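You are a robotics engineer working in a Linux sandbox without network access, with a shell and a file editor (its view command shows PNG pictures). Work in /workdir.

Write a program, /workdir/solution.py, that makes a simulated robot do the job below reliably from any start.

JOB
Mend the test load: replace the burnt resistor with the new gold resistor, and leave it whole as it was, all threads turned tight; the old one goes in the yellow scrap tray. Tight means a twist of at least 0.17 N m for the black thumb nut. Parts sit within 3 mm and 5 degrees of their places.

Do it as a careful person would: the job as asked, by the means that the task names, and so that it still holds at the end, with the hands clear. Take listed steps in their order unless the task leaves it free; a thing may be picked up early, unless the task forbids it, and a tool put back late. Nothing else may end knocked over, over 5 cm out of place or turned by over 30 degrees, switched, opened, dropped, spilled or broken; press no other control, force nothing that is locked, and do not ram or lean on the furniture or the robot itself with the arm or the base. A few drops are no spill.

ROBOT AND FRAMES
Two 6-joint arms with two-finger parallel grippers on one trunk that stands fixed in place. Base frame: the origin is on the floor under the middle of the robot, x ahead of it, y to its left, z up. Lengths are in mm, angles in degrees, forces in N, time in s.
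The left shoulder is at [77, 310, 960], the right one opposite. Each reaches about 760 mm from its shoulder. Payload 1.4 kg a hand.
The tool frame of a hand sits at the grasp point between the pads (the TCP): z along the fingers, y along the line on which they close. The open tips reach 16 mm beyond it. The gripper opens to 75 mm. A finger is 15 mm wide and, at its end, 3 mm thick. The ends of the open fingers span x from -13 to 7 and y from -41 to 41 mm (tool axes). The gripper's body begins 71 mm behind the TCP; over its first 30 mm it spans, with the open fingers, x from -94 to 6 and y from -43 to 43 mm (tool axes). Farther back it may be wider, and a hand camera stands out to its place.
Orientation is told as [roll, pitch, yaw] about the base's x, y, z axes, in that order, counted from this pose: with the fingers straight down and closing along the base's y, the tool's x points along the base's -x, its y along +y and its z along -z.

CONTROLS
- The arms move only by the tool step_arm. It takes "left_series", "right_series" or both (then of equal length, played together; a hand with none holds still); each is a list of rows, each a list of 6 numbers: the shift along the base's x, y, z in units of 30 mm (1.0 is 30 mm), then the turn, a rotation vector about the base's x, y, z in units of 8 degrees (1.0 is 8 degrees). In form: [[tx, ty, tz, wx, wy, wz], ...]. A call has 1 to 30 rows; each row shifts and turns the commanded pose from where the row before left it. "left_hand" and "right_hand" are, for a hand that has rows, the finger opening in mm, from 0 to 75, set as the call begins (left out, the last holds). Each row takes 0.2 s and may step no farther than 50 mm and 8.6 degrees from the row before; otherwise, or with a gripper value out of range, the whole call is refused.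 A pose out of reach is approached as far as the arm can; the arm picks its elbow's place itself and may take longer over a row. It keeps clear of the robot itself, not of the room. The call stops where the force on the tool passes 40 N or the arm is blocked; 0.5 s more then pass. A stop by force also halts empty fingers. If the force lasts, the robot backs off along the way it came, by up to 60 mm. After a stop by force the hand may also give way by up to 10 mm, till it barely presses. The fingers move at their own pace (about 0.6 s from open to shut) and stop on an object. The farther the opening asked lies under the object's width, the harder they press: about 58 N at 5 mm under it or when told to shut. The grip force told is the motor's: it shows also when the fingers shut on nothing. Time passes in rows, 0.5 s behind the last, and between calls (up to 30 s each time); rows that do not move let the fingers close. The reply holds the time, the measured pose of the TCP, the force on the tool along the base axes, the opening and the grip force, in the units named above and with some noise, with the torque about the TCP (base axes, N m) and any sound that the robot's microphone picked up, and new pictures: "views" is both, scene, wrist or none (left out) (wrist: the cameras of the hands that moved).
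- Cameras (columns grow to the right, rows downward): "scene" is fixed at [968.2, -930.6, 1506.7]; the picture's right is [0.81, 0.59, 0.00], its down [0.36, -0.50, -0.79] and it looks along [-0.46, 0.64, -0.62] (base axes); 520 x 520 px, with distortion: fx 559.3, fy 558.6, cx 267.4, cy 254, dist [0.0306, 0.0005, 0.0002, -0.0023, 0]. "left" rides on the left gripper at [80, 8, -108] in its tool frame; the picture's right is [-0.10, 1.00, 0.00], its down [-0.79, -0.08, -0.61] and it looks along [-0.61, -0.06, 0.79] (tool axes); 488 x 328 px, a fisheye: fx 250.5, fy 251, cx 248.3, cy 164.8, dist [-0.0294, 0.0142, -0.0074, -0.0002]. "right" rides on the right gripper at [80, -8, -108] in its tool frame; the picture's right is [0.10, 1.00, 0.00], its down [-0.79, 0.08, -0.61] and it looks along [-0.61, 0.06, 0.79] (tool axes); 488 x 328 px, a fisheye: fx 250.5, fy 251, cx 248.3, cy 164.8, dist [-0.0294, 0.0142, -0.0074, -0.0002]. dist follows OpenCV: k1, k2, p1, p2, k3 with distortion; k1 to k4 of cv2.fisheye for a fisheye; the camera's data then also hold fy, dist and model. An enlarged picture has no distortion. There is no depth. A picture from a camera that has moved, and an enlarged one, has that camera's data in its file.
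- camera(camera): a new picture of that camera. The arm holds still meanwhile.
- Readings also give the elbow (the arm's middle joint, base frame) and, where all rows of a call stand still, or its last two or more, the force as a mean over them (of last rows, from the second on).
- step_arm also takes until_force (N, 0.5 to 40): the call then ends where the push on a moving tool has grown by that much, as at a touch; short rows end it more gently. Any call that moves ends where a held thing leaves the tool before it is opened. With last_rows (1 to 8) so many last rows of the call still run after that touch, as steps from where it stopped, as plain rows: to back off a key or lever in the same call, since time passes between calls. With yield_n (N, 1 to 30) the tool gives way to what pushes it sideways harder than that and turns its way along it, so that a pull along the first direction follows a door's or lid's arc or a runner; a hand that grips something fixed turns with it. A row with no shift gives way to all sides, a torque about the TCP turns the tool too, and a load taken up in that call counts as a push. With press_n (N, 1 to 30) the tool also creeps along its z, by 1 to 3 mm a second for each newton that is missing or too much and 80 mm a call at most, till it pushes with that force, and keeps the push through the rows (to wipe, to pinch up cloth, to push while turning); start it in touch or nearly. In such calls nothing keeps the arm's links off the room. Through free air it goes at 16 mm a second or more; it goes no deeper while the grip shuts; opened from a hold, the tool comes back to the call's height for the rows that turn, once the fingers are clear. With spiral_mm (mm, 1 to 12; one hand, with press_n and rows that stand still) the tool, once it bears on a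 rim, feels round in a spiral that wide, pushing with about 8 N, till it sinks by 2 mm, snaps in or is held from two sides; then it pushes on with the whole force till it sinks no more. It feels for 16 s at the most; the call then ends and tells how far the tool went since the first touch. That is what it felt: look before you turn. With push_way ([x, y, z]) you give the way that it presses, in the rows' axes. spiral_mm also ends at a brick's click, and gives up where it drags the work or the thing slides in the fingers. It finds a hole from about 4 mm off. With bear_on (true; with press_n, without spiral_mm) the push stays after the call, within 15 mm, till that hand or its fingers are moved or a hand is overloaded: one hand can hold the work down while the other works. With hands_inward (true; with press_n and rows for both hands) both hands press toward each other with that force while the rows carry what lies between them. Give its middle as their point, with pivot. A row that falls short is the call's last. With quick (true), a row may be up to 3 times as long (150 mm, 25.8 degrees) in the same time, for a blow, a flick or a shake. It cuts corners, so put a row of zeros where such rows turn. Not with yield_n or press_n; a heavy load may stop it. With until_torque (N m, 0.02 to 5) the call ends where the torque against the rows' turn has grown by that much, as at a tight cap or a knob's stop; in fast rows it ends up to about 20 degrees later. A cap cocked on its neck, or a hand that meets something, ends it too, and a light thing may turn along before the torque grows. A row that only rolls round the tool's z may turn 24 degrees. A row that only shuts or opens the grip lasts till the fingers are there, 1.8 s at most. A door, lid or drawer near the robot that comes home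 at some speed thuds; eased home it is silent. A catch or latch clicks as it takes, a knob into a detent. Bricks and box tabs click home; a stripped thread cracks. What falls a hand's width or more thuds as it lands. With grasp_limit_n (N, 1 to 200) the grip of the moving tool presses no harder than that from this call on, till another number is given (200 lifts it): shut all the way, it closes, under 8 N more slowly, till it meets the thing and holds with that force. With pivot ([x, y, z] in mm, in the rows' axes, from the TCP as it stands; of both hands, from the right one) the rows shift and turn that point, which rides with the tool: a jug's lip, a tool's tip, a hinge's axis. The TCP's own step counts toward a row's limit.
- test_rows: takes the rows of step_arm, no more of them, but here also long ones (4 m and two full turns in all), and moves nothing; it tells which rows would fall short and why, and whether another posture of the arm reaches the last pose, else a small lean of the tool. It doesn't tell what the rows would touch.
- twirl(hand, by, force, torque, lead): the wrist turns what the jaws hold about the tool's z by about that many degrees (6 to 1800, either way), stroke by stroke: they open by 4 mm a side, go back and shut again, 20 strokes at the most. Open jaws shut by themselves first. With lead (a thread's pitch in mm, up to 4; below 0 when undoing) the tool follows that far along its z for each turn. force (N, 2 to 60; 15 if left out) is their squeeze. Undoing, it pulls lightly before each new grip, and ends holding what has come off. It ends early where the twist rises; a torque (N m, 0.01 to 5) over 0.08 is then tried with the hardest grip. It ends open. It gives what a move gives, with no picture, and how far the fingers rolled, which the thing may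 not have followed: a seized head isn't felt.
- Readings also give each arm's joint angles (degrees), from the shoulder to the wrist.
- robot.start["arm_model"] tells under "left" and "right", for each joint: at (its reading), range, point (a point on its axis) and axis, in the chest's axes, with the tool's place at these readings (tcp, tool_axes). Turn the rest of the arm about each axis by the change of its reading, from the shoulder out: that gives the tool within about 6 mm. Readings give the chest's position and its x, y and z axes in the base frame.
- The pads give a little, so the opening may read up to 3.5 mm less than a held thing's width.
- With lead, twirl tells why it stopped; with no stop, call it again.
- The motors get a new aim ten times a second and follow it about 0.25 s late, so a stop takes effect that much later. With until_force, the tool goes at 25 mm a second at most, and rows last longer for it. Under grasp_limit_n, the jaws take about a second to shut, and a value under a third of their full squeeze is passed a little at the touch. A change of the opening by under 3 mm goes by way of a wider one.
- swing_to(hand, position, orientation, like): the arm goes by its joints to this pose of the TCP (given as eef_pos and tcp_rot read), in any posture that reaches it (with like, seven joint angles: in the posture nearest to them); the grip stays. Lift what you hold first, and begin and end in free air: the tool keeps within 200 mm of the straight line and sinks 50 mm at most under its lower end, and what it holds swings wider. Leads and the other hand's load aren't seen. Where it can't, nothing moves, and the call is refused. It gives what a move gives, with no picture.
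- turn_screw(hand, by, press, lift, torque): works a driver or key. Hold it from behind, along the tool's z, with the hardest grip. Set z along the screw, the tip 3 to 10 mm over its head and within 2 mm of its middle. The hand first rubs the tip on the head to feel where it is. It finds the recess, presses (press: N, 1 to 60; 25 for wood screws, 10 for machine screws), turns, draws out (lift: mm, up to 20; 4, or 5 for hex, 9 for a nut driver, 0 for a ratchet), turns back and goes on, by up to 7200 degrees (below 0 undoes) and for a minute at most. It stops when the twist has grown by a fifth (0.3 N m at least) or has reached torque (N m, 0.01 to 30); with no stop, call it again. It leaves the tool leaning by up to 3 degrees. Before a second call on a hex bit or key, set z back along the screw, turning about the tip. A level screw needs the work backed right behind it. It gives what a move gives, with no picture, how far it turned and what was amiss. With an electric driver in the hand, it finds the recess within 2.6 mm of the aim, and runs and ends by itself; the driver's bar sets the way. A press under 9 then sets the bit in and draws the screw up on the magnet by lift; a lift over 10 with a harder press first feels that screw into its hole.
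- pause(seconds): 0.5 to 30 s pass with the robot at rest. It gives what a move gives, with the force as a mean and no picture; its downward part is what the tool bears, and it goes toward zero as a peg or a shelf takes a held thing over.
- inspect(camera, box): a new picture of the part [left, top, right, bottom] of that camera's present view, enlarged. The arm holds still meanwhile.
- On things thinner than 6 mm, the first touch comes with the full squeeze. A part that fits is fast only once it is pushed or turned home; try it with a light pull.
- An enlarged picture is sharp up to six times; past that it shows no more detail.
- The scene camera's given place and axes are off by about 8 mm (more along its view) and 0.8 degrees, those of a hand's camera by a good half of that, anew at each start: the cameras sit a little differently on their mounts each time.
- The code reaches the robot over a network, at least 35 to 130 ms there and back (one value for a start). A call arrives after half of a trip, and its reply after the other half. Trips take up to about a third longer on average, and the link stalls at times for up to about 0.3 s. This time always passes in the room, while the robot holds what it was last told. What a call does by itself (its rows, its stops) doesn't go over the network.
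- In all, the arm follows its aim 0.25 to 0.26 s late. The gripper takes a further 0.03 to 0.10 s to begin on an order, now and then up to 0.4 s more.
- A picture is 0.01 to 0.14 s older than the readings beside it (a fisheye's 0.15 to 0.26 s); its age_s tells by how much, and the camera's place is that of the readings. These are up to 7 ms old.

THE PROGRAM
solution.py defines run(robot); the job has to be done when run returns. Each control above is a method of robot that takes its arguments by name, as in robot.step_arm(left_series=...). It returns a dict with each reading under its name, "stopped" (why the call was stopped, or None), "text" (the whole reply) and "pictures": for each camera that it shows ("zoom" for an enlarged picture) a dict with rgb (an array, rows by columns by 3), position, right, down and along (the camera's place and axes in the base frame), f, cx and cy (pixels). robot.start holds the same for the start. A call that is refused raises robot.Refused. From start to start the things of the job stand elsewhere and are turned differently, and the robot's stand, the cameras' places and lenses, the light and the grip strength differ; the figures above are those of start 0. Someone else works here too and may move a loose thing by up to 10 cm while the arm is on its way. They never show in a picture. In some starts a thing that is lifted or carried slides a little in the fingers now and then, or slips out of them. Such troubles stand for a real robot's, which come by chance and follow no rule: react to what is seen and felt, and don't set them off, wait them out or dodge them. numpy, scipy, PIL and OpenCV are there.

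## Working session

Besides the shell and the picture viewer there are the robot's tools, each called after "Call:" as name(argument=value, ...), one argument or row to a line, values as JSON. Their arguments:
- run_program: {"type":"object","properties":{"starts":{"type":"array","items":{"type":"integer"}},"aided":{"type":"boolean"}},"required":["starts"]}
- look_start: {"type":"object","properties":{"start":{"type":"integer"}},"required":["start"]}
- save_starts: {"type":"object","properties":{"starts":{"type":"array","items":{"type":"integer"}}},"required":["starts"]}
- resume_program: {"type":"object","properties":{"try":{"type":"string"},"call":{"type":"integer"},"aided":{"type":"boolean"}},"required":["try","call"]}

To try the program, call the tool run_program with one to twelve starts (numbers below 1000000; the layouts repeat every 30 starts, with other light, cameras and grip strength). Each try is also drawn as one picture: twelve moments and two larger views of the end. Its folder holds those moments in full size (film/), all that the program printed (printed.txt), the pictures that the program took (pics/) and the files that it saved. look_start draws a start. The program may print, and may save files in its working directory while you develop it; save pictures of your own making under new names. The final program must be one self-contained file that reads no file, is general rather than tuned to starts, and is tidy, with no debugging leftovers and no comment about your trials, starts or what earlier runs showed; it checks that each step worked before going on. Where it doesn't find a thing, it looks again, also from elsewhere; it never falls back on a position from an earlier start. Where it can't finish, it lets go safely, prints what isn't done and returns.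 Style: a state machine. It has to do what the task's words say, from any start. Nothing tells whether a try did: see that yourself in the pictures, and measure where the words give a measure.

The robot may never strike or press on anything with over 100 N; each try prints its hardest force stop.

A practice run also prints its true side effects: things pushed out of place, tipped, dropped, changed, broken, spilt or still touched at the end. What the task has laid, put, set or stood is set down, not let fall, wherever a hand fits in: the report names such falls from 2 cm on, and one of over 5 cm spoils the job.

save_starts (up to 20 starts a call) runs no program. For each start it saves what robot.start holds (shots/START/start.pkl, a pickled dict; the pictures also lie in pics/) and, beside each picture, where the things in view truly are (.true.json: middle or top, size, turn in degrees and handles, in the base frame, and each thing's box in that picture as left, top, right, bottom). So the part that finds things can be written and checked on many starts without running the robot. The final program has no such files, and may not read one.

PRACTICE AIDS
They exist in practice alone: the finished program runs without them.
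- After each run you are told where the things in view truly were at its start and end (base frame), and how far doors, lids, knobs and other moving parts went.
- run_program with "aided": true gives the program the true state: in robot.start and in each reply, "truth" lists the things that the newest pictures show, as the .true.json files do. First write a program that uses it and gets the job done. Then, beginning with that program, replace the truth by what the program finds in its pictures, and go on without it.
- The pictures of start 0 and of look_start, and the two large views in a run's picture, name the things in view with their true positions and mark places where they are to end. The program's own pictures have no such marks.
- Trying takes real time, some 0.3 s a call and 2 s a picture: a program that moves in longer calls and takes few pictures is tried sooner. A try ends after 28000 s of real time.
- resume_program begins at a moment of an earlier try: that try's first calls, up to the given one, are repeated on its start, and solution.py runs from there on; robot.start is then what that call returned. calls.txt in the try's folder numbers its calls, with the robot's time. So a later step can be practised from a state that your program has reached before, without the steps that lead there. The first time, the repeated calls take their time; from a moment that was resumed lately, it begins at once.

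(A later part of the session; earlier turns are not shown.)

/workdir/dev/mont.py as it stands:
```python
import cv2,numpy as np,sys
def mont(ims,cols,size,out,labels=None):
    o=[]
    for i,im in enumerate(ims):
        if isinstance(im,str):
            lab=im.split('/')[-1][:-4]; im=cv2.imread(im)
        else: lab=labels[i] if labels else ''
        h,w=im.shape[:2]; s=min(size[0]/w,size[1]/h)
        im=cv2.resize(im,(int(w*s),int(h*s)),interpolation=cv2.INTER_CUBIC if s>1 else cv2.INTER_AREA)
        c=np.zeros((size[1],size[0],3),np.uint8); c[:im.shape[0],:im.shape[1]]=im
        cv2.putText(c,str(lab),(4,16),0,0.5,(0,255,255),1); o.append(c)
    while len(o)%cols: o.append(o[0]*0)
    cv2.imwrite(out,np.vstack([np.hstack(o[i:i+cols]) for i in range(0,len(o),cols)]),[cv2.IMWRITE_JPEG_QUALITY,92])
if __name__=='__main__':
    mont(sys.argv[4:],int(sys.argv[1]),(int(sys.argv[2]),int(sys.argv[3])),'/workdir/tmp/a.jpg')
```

Call:
run_program(
  starts=[156,157,158,159,160,161,162,163,164,165,166,167],
  aided=false,
)

```text
start 156: the program ran to its end; ended at 1146 s after 697 calls; force stops 0; side effects: none; picture: runs/031_start156/film.png
truly, at the start (base frame, mm): red vented cover middle [460.0, 150.0, 864.0], turned -90.0 degrees; gold resistor middle [460.0, 192.0, 826.0], turned -90.0 degrees; gold resistor middle [508.0, 359.0, 818.0], turned -86.0 degrees; gold resistor middle [460.0, 108.0, 826.0], turned -90.0 degrees; black thumb nut middle [460.0, 222.0, 863.0], turned -90.0 degrees; black thumb nut middle [460.0, 78.0, 863.0], turned -90.0 degrees; burnt resistor middle [460.0, 150.0, 826.0], turned -90.0 degrees; scrap tray top [460.0, -25.0, 812.0], turned -90.0 degrees; test load leaflet middle [428.0, -441.0, 933.0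], turned -92.0 degrees; flux pen middle [576.0, -235.0, 806.0], turned -88.0 degrees; yellow scrap tray middle [460.0, -25.0, 821.0], turned -90.0 degrees; blue heat mat middle [650.0, -235.0, 801.0], turned -90.0 degrees; blue repair board middle [655.0, -235.0, 804.0], turned -90.0 degrees; flux brush middle [631.0, -103.0, 806.0], turned -10.0 degrees; soldering iron cord middle [708.0, -403.0, 807.0]
truly, at the end (base frame, mm): black heat sink middle [460.0, 151.0, 844.0], turned -90.0 degrees; red vented cover middle [461.0, 150.0, 864.0], turned -90.0 degrees; gold resistor middle [460.0, 192.0, 826.0], turned -90.0 degrees; gold resistor middle [460.0, 150.0, 826.0], turned -90.0 degrees; gold resistor middle [460.0, 108.0, 826.0], turned -90.0 degrees; black thumb nut middle [461.0, 222.0, 863.0], turned -117.0 degrees; black thumb nut middle [460.0, 78.0, 863.0], turned -65.0 degrees; burnt resistor middle [460.0, -28.0, 822.0], turned -135.0 degrees; scrap tray top [460.0, -25.0, 812.0], turned -90.0 degrees; test load leaflet middle [428.0, -441.0, 933.0], turned -92.0 degrees; test load case middle [460.0, 150.0, 835.0], turned -90.0 degrees; teal kit board middle [450.0, 150.0, 806.0], turned -90.0 degrees; yellow scrap tray middle [460.0, -25.0, 821.0], turned -90.0 degrees; flux pen middle [576.0, -235.0, 806.0], turned -88.0 degrees; blue heat mat middle [650.0, -235.0, 801.0], turned -90.0 degrees; blue repair board middle [655.0, -235.0, 804.0], turned -90.0 degrees
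truly, parts that move: tester contact arm turns from -40 (shut) to 0 (open) degrees: -40 at the start, -40 to -40 on the way, -40 at the end; power source slide switch slides from 0 (shut) to 3 (open) mm: 0 at the start, 0 to 0 on the way, 0 at the end; BTN0 button slides from 0 (shut) to 1 (open) mm: -0 at the start, -0 to -0 on the way, -0 at the end
The test load is mended.

start 157: the program ran to its end; ended at 1194 s after 752 calls; force stops 0; side effects: none; picture: runs/031_start157/film.png
truly, at the start (base frame, mm): black heat sink middle [410.0, 0.0, 844.0], turned -90.0 degrees; red vented cover middle [410.0, 0.0, 864.0], turned -90.0 degrees; gold resistor middle [354.0, 118.0, 818.0], turned -108.0 degrees; black thumb nut middle [410.0, 72.0, 863.0], turned -90.0 degrees; black thumb nut middle [410.0, -72.0, 863.0], turned -90.0 degrees; scrap tray top [456.0, -155.0, 812.0], turned 99.0 degrees; yellow scrap tray middle [456.0, -155.0, 821.0], turned 99.0 degrees; test load case middle [410.0, 0.0, 835.0], turned -90.0 degrees; teal kit board middle [400.0, 0.0, 806.0], turned -90.0 degrees; coin cell marked B middle [553.0, 264.0, 802.0], turned 30.0 degrees; coin cell marked A middle [565.0, 300.0, 802.0], turned 30.0 degrees; coin cell marked C middle [565.0, 228.0, 802.0], turned 30.0 degrees; coin cell tester middle [590.0, 420.0, 811.0], turned -90.0 degrees; tester contact arm middle [600.0, 444.0, 834.0], turned to -40.0 degrees (shut -40.0, open 0.0); flux pen middle [526.0, -386.0, 806.0], turned -88.0 degrees; flux brush middle [581.0, -254.0, 806.0], turned -10.0 degrees
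truly, at the end (base frame, mm): black heat sink middle [410.0, 0.0, 844.0], turned -90.0 degrees; red vented cover middle [411.0, -2.0, 864.0], turned -90.0 degrees; gold resistor middle [411.0, 41.0, 826.0], turned -90.0 degrees; gold resistor middle [410.0, -1.0, 826.0], turned -90.0 degrees; gold resistor middle [410.0, -43.0, 826.0], turned -90.0 degrees; black thumb nut middle [411.0, 71.0, 863.0], turned 35.0 degrees; black thumb nut middle [410.0, -73.0, 863.0], turned 14.0 degrees; burnt resistor middle [459.0, -161.0, 822.0], turned -141.0 degrees; scrap tray top [456.0, -155.0, 812.0], turned 99.0 degrees; test load case middle [410.0, -1.0, 835.0], turned -90.0 degrees; teal kit board middle [400.0, 0.0, 806.0], turned -90.0 degrees; yellow scrap tray middle [456.0, -155.0, 821.0], turned 99.0 degrees; coin cell marked C middle [565.0, 228.0, 802.0], turned 30.0 degrees; coin cell marked B middle [553.0, 264.0, 802.0], turned 30.0 degrees; test load leaflet middle [395.0, -560.0, 933.0], turned -90.0 degrees; coin cell marked A middle [565.0, 300.0, 802.0], turned 30.0 degrees
truly, parts that move: tester contact arm turns from -40 (shut) to 0 (open) degrees: -40 at the start, -40 to -40 on the way, -40 at the end; BTN0 button slides from 0 (shut) to 1 (open) mm: -0 at the start, -0 to -0 on the way, -0 at the end; power source slide switch slides from 0 (shut) to 3 (open) mm: 0 at the start, 0 to 0 on the way, 0 at the end; HALT key slides from 0 (shut) to 2 (open) mm: -0 at the start, -0 to -0 on the way, -0 at the end; BTN1 button slides from 0 (shut) to 1 (open) mm: -0 at the start, -0 to -0 on the way, -0 at the end
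The test load is mended.

start 158: the program ran to its end; ended at 1170 s after 740 calls; force stops 0; side effects: none; picture: runs/031_start158/film.png
truly, at the start (base frame, mm): black heat sink middle [410.0, 150.0, 844.0], turned -90.0 degrees; red vented cover middle [410.0, 150.0, 864.0], turned -90.0 degrees; gold resistor middle [410.0, 192.0, 826.0], turned -90.0 degrees; gold resistor middle [292.0, 111.0, 809.0], turned 177.0 degrees; gold resistor middle [410.0, 108.0, 826.0], turned -90.0 degrees; black thumb nut middle [410.0, 222.0, 863.0], turned -90.0 degrees; black thumb nut middle [410.0, 78.0, 863.0], turned -90.0 degrees; burnt resistor middle [410.0, 150.0, 826.0], turned -90.0 degrees; scrap tray top [410.0, -25.0, 812.0], turned -90.0 degrees; test load leaflet middle [388.0, -417.0, 933.0], turned -89.0 degrees; test load case middle [410.0, 150.0, 835.0], turned -90.0 degrees; teal kit board middle [400.0, 150.0, 806.0], turned -90.0 degrees; coin cell marked C middle [565.0, 378.0, 802.0], turned 30.0 degrees; coin cell marked B middle [553.0, 414.0, 802.0], turned 30.0 degrees; yellow scrap tray middle [410.0, -25.0, 821.0], turned -90.0 degrees; coin cell marked A middle [565.0, 450.0, 802.0], turned 30.0 degrees
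truly, at the end (base frame, mm): black heat sink middle [410.0, 149.0, 844.0], turned -91.0 degrees; red vented cover middle [411.0, 149.0, 864.0], turned -90.0 degrees; gold resistor middle [410.0, 191.0, 826.0], turned -90.0 degrees; gold resistor middle [410.0, 149.0, 826.0], turned -91.0 degrees; gold resistor middle [410.0, 107.0, 826.0], turned -90.0 degrees; black thumb nut middle [410.0, 221.0, 863.0], turned -113.0 degrees; black thumb nut middle [410.0, 77.0, 863.0], turned 50.0 degrees; burnt resistor middle [410.0, -28.0, 822.0], turned -135.0 degrees; scrap tray top [410.0, -25.0, 812.0], turned -90.0 degrees; test load case middle [410.0, 149.0, 835.0], turned -90.0 degrees; teal kit board middle [400.0, 150.0, 806.0], turned -90.0 degrees; yellow scrap tray middle [410.0, -25.0, 821.0], turned -90.0 degrees; test load leaflet middle [388.0, -417.0, 933.0], turned -89.0 degrees; coin cell marked C middle [565.0, 378.0, 802.0], turned 30.0 degrees; coin cell marked B middle [553.0, 414.0, 802.0], turned 30.0 degrees; dark red radio development board middle [698.0, 155.0, 808.0], turned 2.0 degrees
truly, parts that move: power source slide switch slides from 0 (shut) to 3 (open) mm: 0 at the start, 0 to 0 on the way, 0 at the end; tester contact arm turns from -40 (shut) to 0 (open) degrees: -40 at the start, -40 to -40 on the way, -40 at the end; BTN0 button slides from 0 (shut) to 1 (open) mm: -0 at the start, -0 to -0 on the way, -0 at the end
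The test load is mended.

start 159: the program ran to its end; ended at 1294 s after 824 calls; force stops 0; side effects: none; picture: runs/031_start159/film.png
truly, at the start (base frame, mm): black heat sink middle [460.0, 0.0, 844.0], turned -90.0 degrees; red vented cover middle [460.0, 0.0, 864.0], turned -90.0 degrees; gold resistor middle [460.0, 42.0, 826.0], turned -90.0 degrees; gold resistor middle [505.0, 256.0, 814.0], turned -130.0 degrees; gold resistor middle [460.0, -42.0, 826.0], turned -90.0 degrees; black thumb nut middle [460.0, 72.0, 863.0], turned -90.0 degrees; black thumb nut middle [460.0, -72.0, 863.0], turned -90.0 degrees; burnt resistor middle [460.0, 0.0, 826.0], turned -90.0 degrees; scrap tray top [460.0, -175.0, 812.0], turned -90.0 degrees; test load case middle [460.0, 0.0, 835.0], turned -90.0 degrees; teal kit board middle [450.0, 0.0, 806.0], turned -90.0 degrees; yellow scrap tray middle [460.0, -175.0, 821.0], turned -90.0 degrees; coin cell marked C middle [615.0, 228.0, 802.0], turned 30.0 degrees; coin cell marked B middle [603.0, 264.0, 802.0], turned 30.0 degrees
truly, at the end (base frame, mm): black heat sink middle [461.0, -1.0, 844.0], turned -90.0 degrees; red vented cover middle [460.0, -1.0, 864.0], turned -90.0 degrees; gold resistor middle [460.0, 41.0, 826.0], turned -90.0 degrees; gold resistor middle [460.0, -1.0, 826.0], turned -91.0 degrees; gold resistor middle [460.0, -43.0, 826.0], turned -90.0 degrees; black thumb nut middle [461.0, 71.0, 863.0], turned 57.0 degrees; black thumb nut middle [460.0, -73.0, 863.0], turned -58.0 degrees; burnt resistor middle [460.0, -180.0, 822.0], turned -134.0 degrees; scrap tray top [460.0, -175.0, 812.0], turned -90.0 degrees; test load case middle [460.0, -1.0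, 835.0], turned -90.0 degrees; teal kit board middle [450.0, 0.0, 806.0], turned -90.0 degrees; yellow scrap tray middle [460.0, -175.0, 821.0], turned -90.0 degrees; coin cell marked C middle [615.0, 228.0, 802.0], turned 30.0 degrees; coin cell marked B middle [603.0, 264.0, 802.0], turned 30.0 degrees; coin cell marked A middle [615.0, 300.0, 802.0], turned 30.0 degrees; mini USB plug middle [746.0, 74.0, 811.0], turned -178.0 degrees
truly, parts that move: power source slide switch slides from 0 (shut) to 3 (open) mm: 0 at the start, 0 to 0 on the way, 0 at the end; tester contact arm turns from -40 (shut) to 0 (open) degrees: -40 at the start, -40 to -40 on the way, -40 at the end; development board RESET button slides from 0 (shut) to 1 (open) mm: -0 at the start, -0 to -0 on the way, -0 at the end; BTN1 button slides from 0 (shut) to 1 (open) mm: -0 at the start, -0 to -0 on the way, -0 at the end; BTN0 button slides from 0 (shut) to 1 (open) mm: -0 at the start, -0 to -0 on the way, -0 at the end
Could not put the burnt resistor in the scrap tray: the scrap tray does not show where it should be
Could not put the burnt resistor in the scrap tray: the scrap tray does not show where it should be
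The test load is mended.

start 160: the program ran to its end; ended at 1114 s after 701 calls; force stops 0; side effects: none; picture: runs/031_start160/film.png
truly, at the start (base frame, mm): black heat sink middle [360.0, 100.0, 844.0], turned -90.0 degrees; red vented cover middle [360.0, 100.0, 864.0], turned -90.0 degrees; gold resistor middle [288.0, 320.0, 818.0], turned -78.0 degrees; black thumb nut middle [360.0, 172.0, 863.0], turned -90.0 degrees; black thumb nut middle [360.0, 28.0, 863.0], turned -90.0 degrees; scrap tray top [360.0, -75.0, 812.0], turned -90.0 degrees; flux pen middle [476.0, -285.0, 806.0], turned -88.0 degrees; blue heat mat middle [550.0, -285.0, 801.0], turned -90.0 degrees; blue repair board middle [555.0, -285.0, 804.0], turned -90.0 degrees; flux brush middle [531.0, -153.0, 806.0], turned -10.0 degrees; clogged fume filter middle [680.0, -272.0, 882.0], turned -90.0 degrees; soldering iron cord middle [608.0, -453.0, 807.0]; fume fan middle [700.0, -272.0, 869.0], turned -90.0 degrees; alcohol dispenser middle [640.0, -135.0, 842.0], turned -90.0 degrees; fume fan switch middle [714.0, -312.0, 940.0], turned to -12.0 degrees (shut -12.0, open 12.0); test load case middle [360.0, 100.0, 835.0], turned -90.0 degrees
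truly, at the end (base frame, mm): black heat sink middle [360.0, 99.0, 844.0], turned -90.0 degrees; red vented cover middle [361.0, 99.0, 864.0], turned -90.0 degrees; gold resistor middle [361.0, 141.0, 826.0], turned -90.0 degrees; gold resistor middle [361.0, 99.0, 826.0], turned -90.0 degrees; gold resistor middle [361.0, 57.0, 826.0], turned -90.0 degrees; black thumb nut middle [361.0, 171.0, 863.0], turned -121.0 degrees; black thumb nut middle [360.0, 27.0, 863.0], turned 74.0 degrees; burnt resistor middle [359.0, -80.0, 822.0], turned -135.0 degrees; scrap tray top [360.0, -75.0, 812.0], turned -90.0 degrees; flux pen middle [476.0, -285.0, 806.0], turned -88.0 degrees; blue heat mat middle [550.0, -285.0, 801.0], turned -90.0 degrees; blue repair board middle [555.0, -285.0, 804.0], turned -90.0 degrees; flux brush middle [531.0, -153.0, 806.0], turned -10.0 degrees; clogged fume filter middle [680.0, -272.0, 882.0], turned -90.0 degrees; test load case middle [361.0, 99.0, 835.0], turned -90.0 degrees; soldering iron cord middle [608.0, -453.0, 807.0]
truly, parts that move: fume fan switch turns from -12 (shut) to 12 (open) degrees: -12 at the start, -12 to -12 on the way, -12 at the end; tester contact arm turns from -40 (shut) to 0 (open) degrees: -40 at the start, -40 to -40 on the way, -40 at the end
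The test load is mended.

start 161: the program ran to its end; ended at 1298 s after 789 calls; force stops 0; side effects: none; picture: runs/031_start161/film.png
truly, at the start (base frame, mm): black heat sink middle [410.0, 0.0, 844.0], turned -90.0 degrees; red vented cover middle [410.0, 0.0, 864.0], turned -90.0 degrees; gold resistor middle [476.0, 167.0, 818.0], turned 16.0 degrees; black thumb nut middle [410.0, 72.0, 863.0], turned -90.0 degrees; black thumb nut middle [410.0, -72.0, 863.0], turned -90.0 degrees; scrap tray top [410.0, -175.0, 812.0], turned -90.0 degrees; yellow scrap tray middle [410.0, -175.0, 821.0], turned -90.0 degrees; test load case middle [410.0, 0.0, 835.0], turned -90.0 degrees; teal kit board middle [400.0, 0.0, 806.0], turned -90.0 degrees; coin cell marked B middle [553.0, 264.0, 802.0], turned 30.0 degrees; coin cell marked A middle [565.0, 300.0, 802.0], turned 30.0 degrees; coin cell marked C middle [565.0, 228.0, 802.0], turned 30.0 degrees; coin cell tester middle [590.0, 420.0, 811.0], turned -90.0 degrees; tester contact arm middle [600.0, 444.0, 834.0], turned to -40.0 degrees (shut -40.0, open 0.0); flux brush middle [581.0, -254.0, 806.0], turned -10.0 degrees; flux pen middle [526.0, -386.0, 806.0], turned -88.0 degrees
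truly, at the end (base frame, mm): black heat sink middle [410.0, 0.0, 844.0], turned -91.0 degrees; red vented cover middle [410.0, -1.0, 864.0], turned -90.0 degrees; gold resistor middle [410.0, 41.0, 826.0], turned -90.0 degrees; gold resistor middle [410.0, -1.0, 826.0], turned -90.0 degrees; gold resistor middle [410.0, -43.0, 826.0], turned -90.0 degrees; black thumb nut middle [410.0, 71.0, 863.0], turned 50.0 degrees; black thumb nut middle [410.0, -73.0, 863.0], turned -129.0 degrees; burnt resistor middle [412.0, -180.0, 822.0], turned -149.0 degrees; scrap tray top [410.0, -176.0, 812.0], turned -90.0 degrees; test load case middle [410.0, -1.0, 835.0], turned -90.0 degrees; teal kit board middle [400.0, 0.0, 806.0], turned -90.0 degrees; yellow scrap tray middle [410.0, -176.0, 821.0], turned -90.0 degrees; coin cell marked C middle [565.0, 228.0, 802.0], turned 30.0 degrees; coin cell marked B middle [553.0, 264.0, 802.0], turned 30.0 degrees; test load leaflet middle [385.0, -576.0, 933.0], turned -92.0 degrees; coin cell marked A middle [565.0, 300.0, 802.0], turned 30.0 degrees
truly, parts that move: tester contact arm turns from -40 (shut) to 0 (open) degrees: -40 at the start, -40 to -40 on the way, -40 at the end; power source slide switch slides from 0 (shut) to 3 (open) mm: 0 at the start, 0 to 0 on the way, 0 at the end; BTN0 button slides from 0 (shut) to 1 (open) mm: -0 at the start, -0 to -0 on the way, -0 at the end; BTN1 button slides from 0 (shut) to 1 (open) mm: -0 at the start, -0 to -0 on the way, -0 at the end; HALT key slides from 0 (shut) to 2 (open) mm: -0 at the start, -0 to -0 on the way, -0 at the end; SAVE key slides from 0 (shut) to 2 (open) mm: -0 at the start, -0 to -0 on the way, -0 at the end
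The test load is mended.

start 162: the program ran to its end; ended at 1164 s after 740 calls; force stops 0; side effects: none; picture: runs/031_start162/film.png
truly, at the start (base frame, mm): black heat sink middle [410.0, 100.0, 844.0], turned -90.0 degrees; red vented cover middle [410.0, 100.0, 864.0], turned -90.0 degrees; gold resistor middle [382.0, 269.0, 818.0], turned -105.0 degrees; black thumb nut middle [410.0, 172.0, 863.0], turned -90.0 degrees; black thumb nut middle [410.0, 28.0, 863.0], turned -90.0 degrees; scrap tray top [410.0, -75.0, 812.0], turned -90.0 degrees; flux pen middle [526.0, -285.0, 806.0], turned -88.0 degrees; flux brush middle [581.0, -153.0, 806.0], turned -10.0 degrees; yellow scrap tray middle [410.0, -75.0, 821.0], turned -90.0 degrees; blue heat mat middle [600.0, -285.0, 801.0], turned -90.0 degrees; blue repair board middle [605.0, -285.0, 804.0], turned -90.0 degrees; alcohol dispenser middle [690.0, -135.0, 842.0], turned -90.0 degrees; clogged fume filter middle [730.0, -272.0, 882.0], turned -90.0 degrees; test load case middle [410.0, 100.0, 835.0], turned -90.0 degrees; teal kit board middle [400.0, 100.0, 806.0], turned -90.0 degrees; fume fan middle [750.0, -272.0, 869.0], turned -90.0 degrees
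truly, at the end (base frame, mm): black heat sink middle [410.0, 98.0, 844.0], turned -90.0 degrees; red vented cover middle [411.0, 99.0, 864.0], turned -90.0 degrees; gold resistor middle [411.0, 141.0, 826.0], turned -90.0 degrees; gold resistor middle [411.0, 99.0, 826.0], turned -90.0 degrees; gold resistor middle [411.0, 57.0, 826.0], turned -90.0 degrees; black thumb nut middle [411.0, 171.0, 863.0], turned -123.0 degrees; black thumb nut middle [411.0, 27.0, 863.0], turned 70.0 degrees; burnt resistor middle [412.0, -78.0, 822.0], turned -135.0 degrees; scrap tray top [410.0, -75.0, 812.0], turned -90.0 degrees; test load case middle [411.0, 99.0, 835.0], turned -90.0 degrees; teal kit board middle [400.0, 100.0, 806.0], turned -90.0 degrees; yellow scrap tray middle [410.0, -75.0, 821.0], turned -90.0 degrees; test load leaflet middle [397.0, -489.0, 933.0], turned -91.0 degrees; coin cell marked B middle [553.0, 364.0, 802.0], turned 30.0 degrees; coin cell marked A middle [565.0, 400.0, 802.0], turned 30.0 degrees; mini USB plug middle [696.0, 174.0, 811.0], turned -178.0 degrees
truly, parts that move: tester contact arm turns from -40 (shut) to 0 (open) degrees: -40 at the start, -40 to -40 on the way, -40 at the end; power source slide switch slides from 0 (shut) to 3 (open) mm: 0 at the start, 0 to 0 on the way, 0 at the end; HALT key slides from 0 (shut) to 2 (open) mm: -0 at the start, -0 to -0 on the way, -0 at the end
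Could not fit the new resistor: the new resistor does not show where it should be
The test load is mended.

start 163: the program ran to its end; ended at 1321 s after 856 calls; force stops 0; side effects: none; picture: runs/031_start163/film.png
truly, at the start (base frame, mm): red vented cover middle [460.0, 50.0, 864.0], turned -90.0 degrees; gold resistor middle [460.0, 92.0, 826.0], turned -90.0 degrees; gold resistor middle [480.0, 242.0, 818.0], turned -38.0 degrees; gold resistor middle [460.0, 8.0, 826.0], turned -90.0 degrees; black thumb nut middle [460.0, 122.0, 863.0], turned -90.0 degrees; black thumb nut middle [460.0, -22.0, 863.0], turned -90.0 degrees; burnt resistor middle [460.0, 50.0, 826.0], turned -90.0 degrees; scrap tray top [469.0, -121.0, 812.0], turned -112.0 degrees; yellow scrap tray middle [469.0, -121.0, 821.0], turned -112.0 degrees; test load case middle [460.0, 50.0, 835.0], turned -90.0 degrees; teal kit board middle [450.0, 50.0, 806.0], turned -90.0 degrees; test load leaflet middle [440.0, -474.0, 933.0], turned -94.0 degrees; tester contact arm middle [650.0, 494.0, 834.0], turned to -40.0 degrees (shut -40.0, open 0.0); coin cell tester middle [640.0, 470.0, 811.0], turned -90.0 degrees; coin cell marked A middle [615.0, 350.0, 802.0], turned 30.0 degrees
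truly, at the end (base frame, mm): black heat sink middle [460.0, 50.0, 844.0], turned -90.0 degrees; red vented cover middle [461.0, 49.0, 864.0], turned -90.0 degrees; gold resistor middle [460.0, 91.0, 826.0], turned -90.0 degrees; gold resistor middle [460.0, 49.0, 826.0], turned -91.0 degrees; gold resistor middle [460.0, 7.0, 826.0], turned -90.0 degrees; black thumb nut middle [461.0, 121.0, 863.0], turned -39.0 degrees; black thumb nut middle [460.0, -23.0, 863.0], turned -120.0 degrees; burnt resistor middle [473.0, -127.0, 822.0], turned -142.0 degrees; scrap tray top [469.0, -121.0, 812.0], turned -112.0 degrees; test load case middle [460.0, 49.0, 835.0], turned -90.0 degrees; teal kit board middle [450.0, 50.0, 806.0], turned -90.0 degrees; yellow scrap tray middle [469.0, -121.0, 821.0], turned -112.0 degrees; test load leaflet middle [440.0, -474.0, 933.0], turned -94.0 degrees; coin cell marked C middle [615.0, 278.0, 802.0], turned 30.0 degrees; coin cell marked B middle [603.0, 314.0, 802.0], turned 30.0 degrees; coin cell marked A middle [615.0, 350.0, 802.0], turned 30.0 degrees
truly, parts that move: tester contact arm turns from -40 (shut) to 0 (open) degrees: -40 at the start, -40 to -40 on the way, -40 at the end; BTN1 button slides from 0 (shut) to 1 (open) mm: -0 at the start, -0 to -0 on the way, -0 at the end; BTN0 button slides from 0 (shut) to 1 (open) mm: -0 at the start, -0 to -0 on the way, -0 at the end; power source slide switch slides from 0 (shut) to 3 (open) mm: 0 at the start, 0 to 0 on the way, 0 at the end
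Could not take off the right thumb nut: the case does not show where it should be
The test load is mended.

start 164: the program ran to its end; ended at 1198 s after 755 calls; force stops 0; side effects: none; picture: runs/031_start164/film.png
truly, at the start (base frame, mm): black heat sink middle [360.0, 100.0, 844.0], turned -90.0 degrees; red vented cover middle [360.0, 100.0, 864.0], turned -90.0 degrees; gold resistor middle [260.0, 123.0, 817.0], turned -94.0 degrees; black thumb nut middle [360.0, 172.0, 863.0], turned -90.0 degrees; black thumb nut middle [360.0, 28.0, 863.0], turned -90.0 degrees; burnt resistor middle [360.0, 100.0, 826.0], turned -90.0 degrees; scrap tray top [360.0, -75.0, 812.0], turned -90.0 degrees; flux pen middle [476.0, -285.0, 806.0], turned -88.0 degrees; blue heat mat middle [550.0, -285.0, 801.0], turned -90.0 degrees; blue repair board middle [555.0, -285.0, 804.0], turned -90.0 degrees; flux brush middle [531.0, -153.0, 806.0], turned -10.0 degrees; clogged fume filter middle [680.0, -272.0, 882.0], turned -90.0 degrees; test load leaflet middle [344.0, -421.0, 933.0], turned -90.0 degrees; soldering iron cord middle [608.0, -453.0, 807.0]; fume fan middle [700.0, -272.0, 869.0], turned -90.0 degrees; alcohol dispenser middle [640.0, -135.0, 842.0], turned -90.0 degrees
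truly, at the end (base frame, mm): black heat sink middle [360.0, 98.0, 844.0], turned -91.0 degrees; red vented cover middle [360.0, 99.0, 864.0], turned -90.0 degrees; gold resistor middle [361.0, 141.0, 826.0], turned -90.0 degrees; gold resistor middle [360.0, 99.0, 826.0], turned -90.0 degrees; gold resistor middle [360.0, 57.0, 826.0], turned -90.0 degrees; black thumb nut middle [361.0, 171.0, 863.0], turned 62.0 degrees; black thumb nut middle [360.0, 27.0, 863.0], turned 46.0 degrees; burnt resistor middle [360.0, -79.0, 822.0], turned -135.0 degrees; scrap tray top [360.0, -76.0, 812.0], turned -90.0 degrees; flux pen middle [476.0, -285.0, 806.0], turned -88.0 degrees; blue heat mat middle [550.0, -285.0, 801.0], turned -90.0 degrees; blue repair board middle [555.0, -285.0, 804.0], turned -90.0 degrees; flux brush middle [531.0, -153.0, 806.0], turned -10.0 degrees; clogged fume filter middle [680.0, -272.0, 882.0], turned -90.0 degrees; test load case middle [360.0, 99.0, 835.0], turned -90.0 degrees; test load leaflet middle [344.0, -421.0, 933.0], turned -90.0 degrees
truly, parts that move: tester contact arm turns from -40 (shut) to 0 (open) degrees: -40 at the start, -40 to -40 on the way, -40 at the end; fume fan switch turns from -12 (shut) to 12 (open) degrees: -12 at the start, -12 to -12 on the way, -12 at the end
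Could not fit the heat sink: the heat sink does not show where it should be
The test load is mended.

start 165: the program ran to its end; ended at 1254 s after 797 calls; force stops 0; side effects: none; picture: runs/031_start165/film.png
truly, at the start (base frame, mm): black heat sink middle [410.0, 0.0, 844.0], turned -90.0 degrees; red vented cover middle [410.0, 0.0, 864.0], turned -90.0 degrees; gold resistor middle [410.0, 42.0, 826.0], turned -90.0 degrees; gold resistor middle [439.0, 143.0, 818.0], turned -179.0 degrees; black thumb nut middle [410.0, 72.0, 863.0], turned -90.0 degrees; black thumb nut middle [410.0, -72.0, 863.0], turned -90.0 degrees; burnt resistor middle [410.0, 0.0, 826.0], turned -90.0 degrees; scrap tray top [410.0, -175.0, 812.0], turned -90.0 degrees; yellow scrap tray middle [410.0, -175.0, 821.0], turned -90.0 degrees; test load case middle [410.0, 0.0, 835.0], turned -90.0 degrees; teal kit board middle [400.0, 0.0, 806.0], turned -90.0 degrees; tester contact arm middle [600.0, 444.0, 834.0], turned to -40.0 degrees (shut -40.0, open 0.0); flux pen middle [526.0, -386.0, 806.0], turned -88.0 degrees; coin cell tester middle [590.0, 420.0, 811.0], turned -90.0 degrees; flux brush middle [581.0, -254.0, 806.0], turned -10.0 degrees; coin cell marked A middle [565.0, 300.0, 802.0], turned 30.0 degrees
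truly, at the end (base frame, mm): black heat sink middle [409.0, 0.0, 844.0], turned -90.0 degrees; red vented cover middle [410.0, -1.0, 864.0], turned -90.0 degrees; gold resistor middle [410.0, 41.0, 826.0], turned -90.0 degrees; gold resistor middle [410.0, -1.0, 826.0], turned -90.0 degrees; gold resistor middle [409.0, -43.0, 826.0], turned -90.0 degrees; black thumb nut middle [410.0, 71.0, 863.0], turned 44.0 degrees; black thumb nut middle [409.0, -73.0, 863.0], turned -78.0 degrees; burnt resistor middle [413.0, -184.0, 822.0], turned -135.0 degrees; scrap tray top [410.0, -175.0, 812.0], turned -90.0 degrees; test load case middle [410.0, -1.0, 835.0], turned -90.0 degrees; teal kit board middle [400.0, 0.0, 806.0], turned -90.0 degrees; yellow scrap tray middle [410.0, -175.0, 821.0], turned -90.0 degrees; coin cell marked C middle [565.0, 228.0, 802.0], turned 30.0 degrees; coin cell marked B middle [553.0, 264.0, 802.0], turned 30.0 degrees; test load leaflet middle [388.0, -571.0, 933.0], turned -89.0 degrees; coin cell marked A middle [565.0, 300.0, 802.0], turned 30.0 degrees
truly, parts that move: tester contact arm turns from -40 (shut) to 0 (open) degrees: -40 at the start, -40 to -40 on the way, -40 at the end; power source slide switch slides from 0 (shut) to 3 (open) mm: 0 at the start, 0 to 0 on the way, 0 at the end; BTN1 button slides from 0 (shut) to 1 (open) mm: -0 at the start, -0 to -0 on the way, -0 at the end; BTN0 button slides from 0 (shut) to 1 (open) mm: -0 at the start, -0 to -0 on the way, -0 at the end; development board RESET button slides from 0 (shut) to 1 (open) mm: -0 at the start, -0 to -0 on the way, -0 at the end
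Could not put the burnt resistor in the scrap tray: stopped in row 1 (left hand): the held thing left the tool; the commanded pose is now the measured one
The test load is mended.

start 166: the program ran to its end; ended at 1194 s after 771 calls; force stops 0; side effects: none; picture: runs/031_start166/film.png
truly, at the start (base frame, mm): red vented cover middle [510.0, 150.0, 864.0], turned -90.0 degrees; gold resistor middle [510.0, 192.0, 826.0], turned -90.0 degrees; gold resistor middle [604.0, 119.0, 815.0], turned -53.0 degrees; gold resistor middle [510.0, 108.0, 826.0], turned -90.0 degrees; black thumb nut middle [510.0, 222.0, 863.0], turned -90.0 degrees; black thumb nut middle [510.0, 78.0, 863.0], turned -90.0 degrees; burnt resistor middle [510.0, 150.0, 826.0], turned -90.0 degrees; scrap tray top [510.0, -25.0, 812.0], turned -90.0 degrees; test load leaflet middle [504.0, -429.0, 933.0], turned -90.0 degrees; flux pen middle [626.0, -235.0, 806.0], turned -88.0 degrees; yellow scrap tray middle [510.0, -25.0, 821.0], turned -90.0 degrees; blue heat mat middle [700.0, -235.0, 801.0], turned -90.0 degrees; blue repair board middle [705.0, -235.0, 804.0], turned -90.0 degrees; flux brush middle [681.0, -103.0, 806.0], turned -10.0 degrees
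truly, at the end (base frame, mm): black heat sink middle [511.0, 150.0, 844.0], turned -90.0 degrees; red vented cover middle [512.0, 149.0, 864.0], turned -90.0 degrees; gold resistor middle [511.0, 191.0, 826.0], turned -90.0 degrees; gold resistor middle [511.0, 149.0, 826.0], turned -90.0 degrees; gold resistor middle [511.0, 107.0, 826.0], turned -90.0 degrees; black thumb nut middle [511.0, 221.0, 863.0], turned -56.0 degrees; black thumb nut middle [511.0, 77.0, 863.0], turned -36.0 degrees; burnt resistor middle [513.0, -30.0, 822.0], turned -120.0 degrees; scrap tray top [511.0, -25.0, 812.0], turned -90.0 degrees; test load case middle [511.0, 149.0, 835.0], turned -90.0 degrees; teal kit board middle [501.0, 150.0, 806.0], turned -90.0 degrees; test load leaflet middle [504.0, -429.0, 933.0], turned -90.0 degrees; yellow scrap tray middle [511.0, -25.0, 821.0], turned -90.0 degrees; flux pen middle [626.0, -235.0, 806.0], turned -88.0 degrees; coin cell marked C middle [665.0, 378.0, 802.0], turned 30.0 degrees; coin cell marked B middle [653.0, 414.0, 802.0], turned 30.0 degrees
truly, parts that move: tester contact arm turns from -40 (shut) to 0 (open) degrees: -40 at the start, -40 to -40 on the way, -40 at the end; power source slide switch slides from 0 (shut) to 3 (open) mm: 0 at the start, 0 to 0 on the way, 0 at the end; BTN0 button slides from 0 (shut) to 1 (open) mm: -0 at the start, -0 to -0 on the way, -0 at the end; coin cell clip spring slides from 0 (shut) to 1 (open) mm: -0 at the start, -0 to -0 on the way, -0 at the end
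The test load is mended.

start 167: the program ran to its end; ended at 1283 s after 763 calls; force stops 0; side effects: none; picture: runs/031_start167/film.png
truly, at the start (base frame, mm): black heat sink middle [410.0, 0.0, 844.0], turned -90.0 degrees; red vented cover middle [410.0, 0.0, 864.0], turned -90.0 degrees; gold resistor middle [410.0, 42.0, 826.0], turned -90.0 degrees; gold resistor middle [322.0, 103.0, 818.0], turned -145.0 degrees; gold resistor middle [410.0, -42.0, 826.0], turned -90.0 degrees; black thumb nut middle [410.0, 72.0, 863.0], turned -90.0 degrees; black thumb nut middle [410.0, -72.0, 863.0], turned -90.0 degrees; burnt resistor middle [410.0, 0.0, 826.0], turned -90.0 degrees; scrap tray top [410.0, -175.0, 812.0], turned -90.0 degrees; yellow scrap tray middle [410.0, -175.0, 821.0], turned -90.0 degrees; test load case middle [410.0, 0.0, 835.0], turned -90.0 degrees; teal kit board middle [400.0, 0.0, 806.0], turned -90.0 degrees; coin cell marked B middle [553.0, 264.0, 802.0], turned 30.0 degrees; coin cell marked A middle [565.0, 300.0, 802.0], turned 30.0 degrees; coin cell marked C middle [565.0, 228.0, 802.0], turned 30.0 degrees; coin cell tester middle [590.0, 420.0, 811.0], turned -90.0 degrees
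truly, at the end (base frame, mm): black heat sink middle [411.0, -2.0, 844.0], turned -90.0 degrees; red vented cover middle [410.0, -2.0, 864.0], turned -90.0 degrees; gold resistor middle [410.0, 41.0, 826.0], turned -90.0 degrees; gold resistor middle [410.0, -1.0, 826.0], turned -90.0 degrees; gold resistor middle [410.0, -43.0, 826.0], turned -90.0 degrees; black thumb nut middle [411.0, 71.0, 863.0], turned 4.0 degrees; black thumb nut middle [410.0, -73.0, 863.0], turned -38.0 degrees; burnt resistor middle [409.0, -180.0, 822.0], turned -149.0 degrees; scrap tray top [410.0, -176.0, 812.0], turned -90.0 degrees; test load case middle [410.0, -1.0, 835.0], turned -90.0 degrees; teal kit board middle [400.0, -1.0, 806.0], turned -90.0 degrees; yellow scrap tray middle [410.0, -176.0, 821.0], turned -90.0 degrees; coin cell marked C middle [565.0, 228.0, 802.0], turned 30.0 degrees; coin cell marked B middle [553.0, 264.0, 802.0], turned 30.0 degrees; test load leaflet middle [401.0, -560.0, 933.0], turned -90.0 degrees; coin cell marked A middle [565.0, 300.0, 802.0], turned 30.0 degrees
truly, parts that move: tester contact arm turns from -40 (shut) to 0 (open) degrees: -40 at the start, -40 to -40 on the way, -40 at the end; power source slide switch slides from 0 (shut) to 3 (open) mm: 0 at the start, 0 to 0 on the way, 0 at the end; BTN1 button slides from 0 (shut) to 1 (open) mm: -0 at the start, -0 to -0 on the way, -0 at the end; BTN0 button slides from 0 (shut) to 1 (open) mm: -0 at the start, -0 to -0 on the way, -0 at the end
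Could not fit the right thumb nut: the nut does not go down
The test load is mended.
```

```bash
cd /workdir && cp solution.py old/solution_run031_clean.py && for s in 156 157 158 159 160 161 162 163 164 165 166 167; do d=runs/031_start$s; echo "== $s"; cat $d/printed.txt; ls $d; grep -n -i -c "thud\|crack" $d/calls.txt; done 2>&1 | head -150; head -20 runs/031_start165/calls.txt; cat tmp/mont.py
```

```text
== 156
The test load is mended.
calls.txt
film
film.png
pics
printed.txt
solution.py
0
== 157
The test load is mended.
calls.txt
film
film.png
pics
printed.txt
solution.py
0
== 158
The test load is mended.
calls.txt
film
film.png
pics
printed.txt
solution.py
0
== 159
Could not put the burnt resistor in the scrap tray: the scrap tray does not show where it should be
Could not put the burnt resistor in the scrap tray: the scrap tray does not show where it should be
The test load is mended.
calls.txt
film
film.png
pics
printed.txt
solution.py
0
== 160
The test load is mended.
calls.txt
film
film.png
pics
printed.txt
solution.py
0
== 161
The test load is mended.
calls.txt
film
film.png
pics
printed.txt
solution.py
0
== 162
Could not fit the new resistor: the new resistor does not show where it should be
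The test load is mended.
calls.txt
film
film.png
pics
printed.txt
solution.py
0
== 163
Could not take off the right thumb nut: the case does not show where it should be
The test load is mended.
calls.txt
film
film.png
pics
printed.txt
solution.py
0
== 164
Could not fit the heat sink: the heat sink does not show where it should be
The test load is mended.
calls.txt
film
film.png
pics
printed.txt
solution.py
0
== 165
Could not put the burnt resistor in the scrap tray: stopped in row 1 (left hand): the held thing left the tool; the commanded pose is now the measured one
The test load is mended.
calls.txt
film
film.png
pics
printed.txt
solution.py
0
== 166
The test load is mended.
calls.txt
film
film.png
pics
printed.txt
solution.py
0
== 167
Could not fit the right thumb nut: the nut does not go down
The test load is mended.
calls.txt
film
film.png
pics
printed.txt
solution.py
0
1 3.0 s step_arm
2 6.0 s step_arm
3 6.0 s camera
4 7.8 s step_arm
5 7.8 s inspect
6 10.8 s step_arm
7 10.8 s inspect
8 14.3 s step_arm
9 14.4 s inspect
10 17.9 s step_arm
11 17.9 s inspect
12 20.4 s step_arm
13 20.5 s inspect
14 22.9 s step_arm
15 23.0 s camera
16 25.9 s step_arm
17 26.0 s inspect
18 28.6 s step_arm
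19 28.6 s inspect
20 31.5 s step_arm
import sys,glob,os
from PIL import Image,ImageDraw
run=sys.argv[1]; want=list(map(int,sys.argv[2:]))
calls=[int(l.split()[0]) for l in open(f'runs/{run}/calls.txt') if l.split()[-1] in('inspect','camera')]
files=[f for f in sorted(glob.glob(f'runs/{run}/pics/*.png')) if not os.path.basename(f).startswith('000')]
print(len(calls),len(files)); m=dict(zip(calls,files))
W,H=420,300; cols=3
out=Image.new('RGB',(W*cols,H*((len(want)+cols-1)//cols)))
for i,n in enumerate(want):
    im=Image.open(m[n]).convert('RGB'); im.thumbnail((W,H)); ImageDraw.Draw(im).text((4,4),str(n),fill='yellow'); out.paste(im,(i%cols*W,i//cols*H))
out.save('tmp/a.jpg',quality=90)
```

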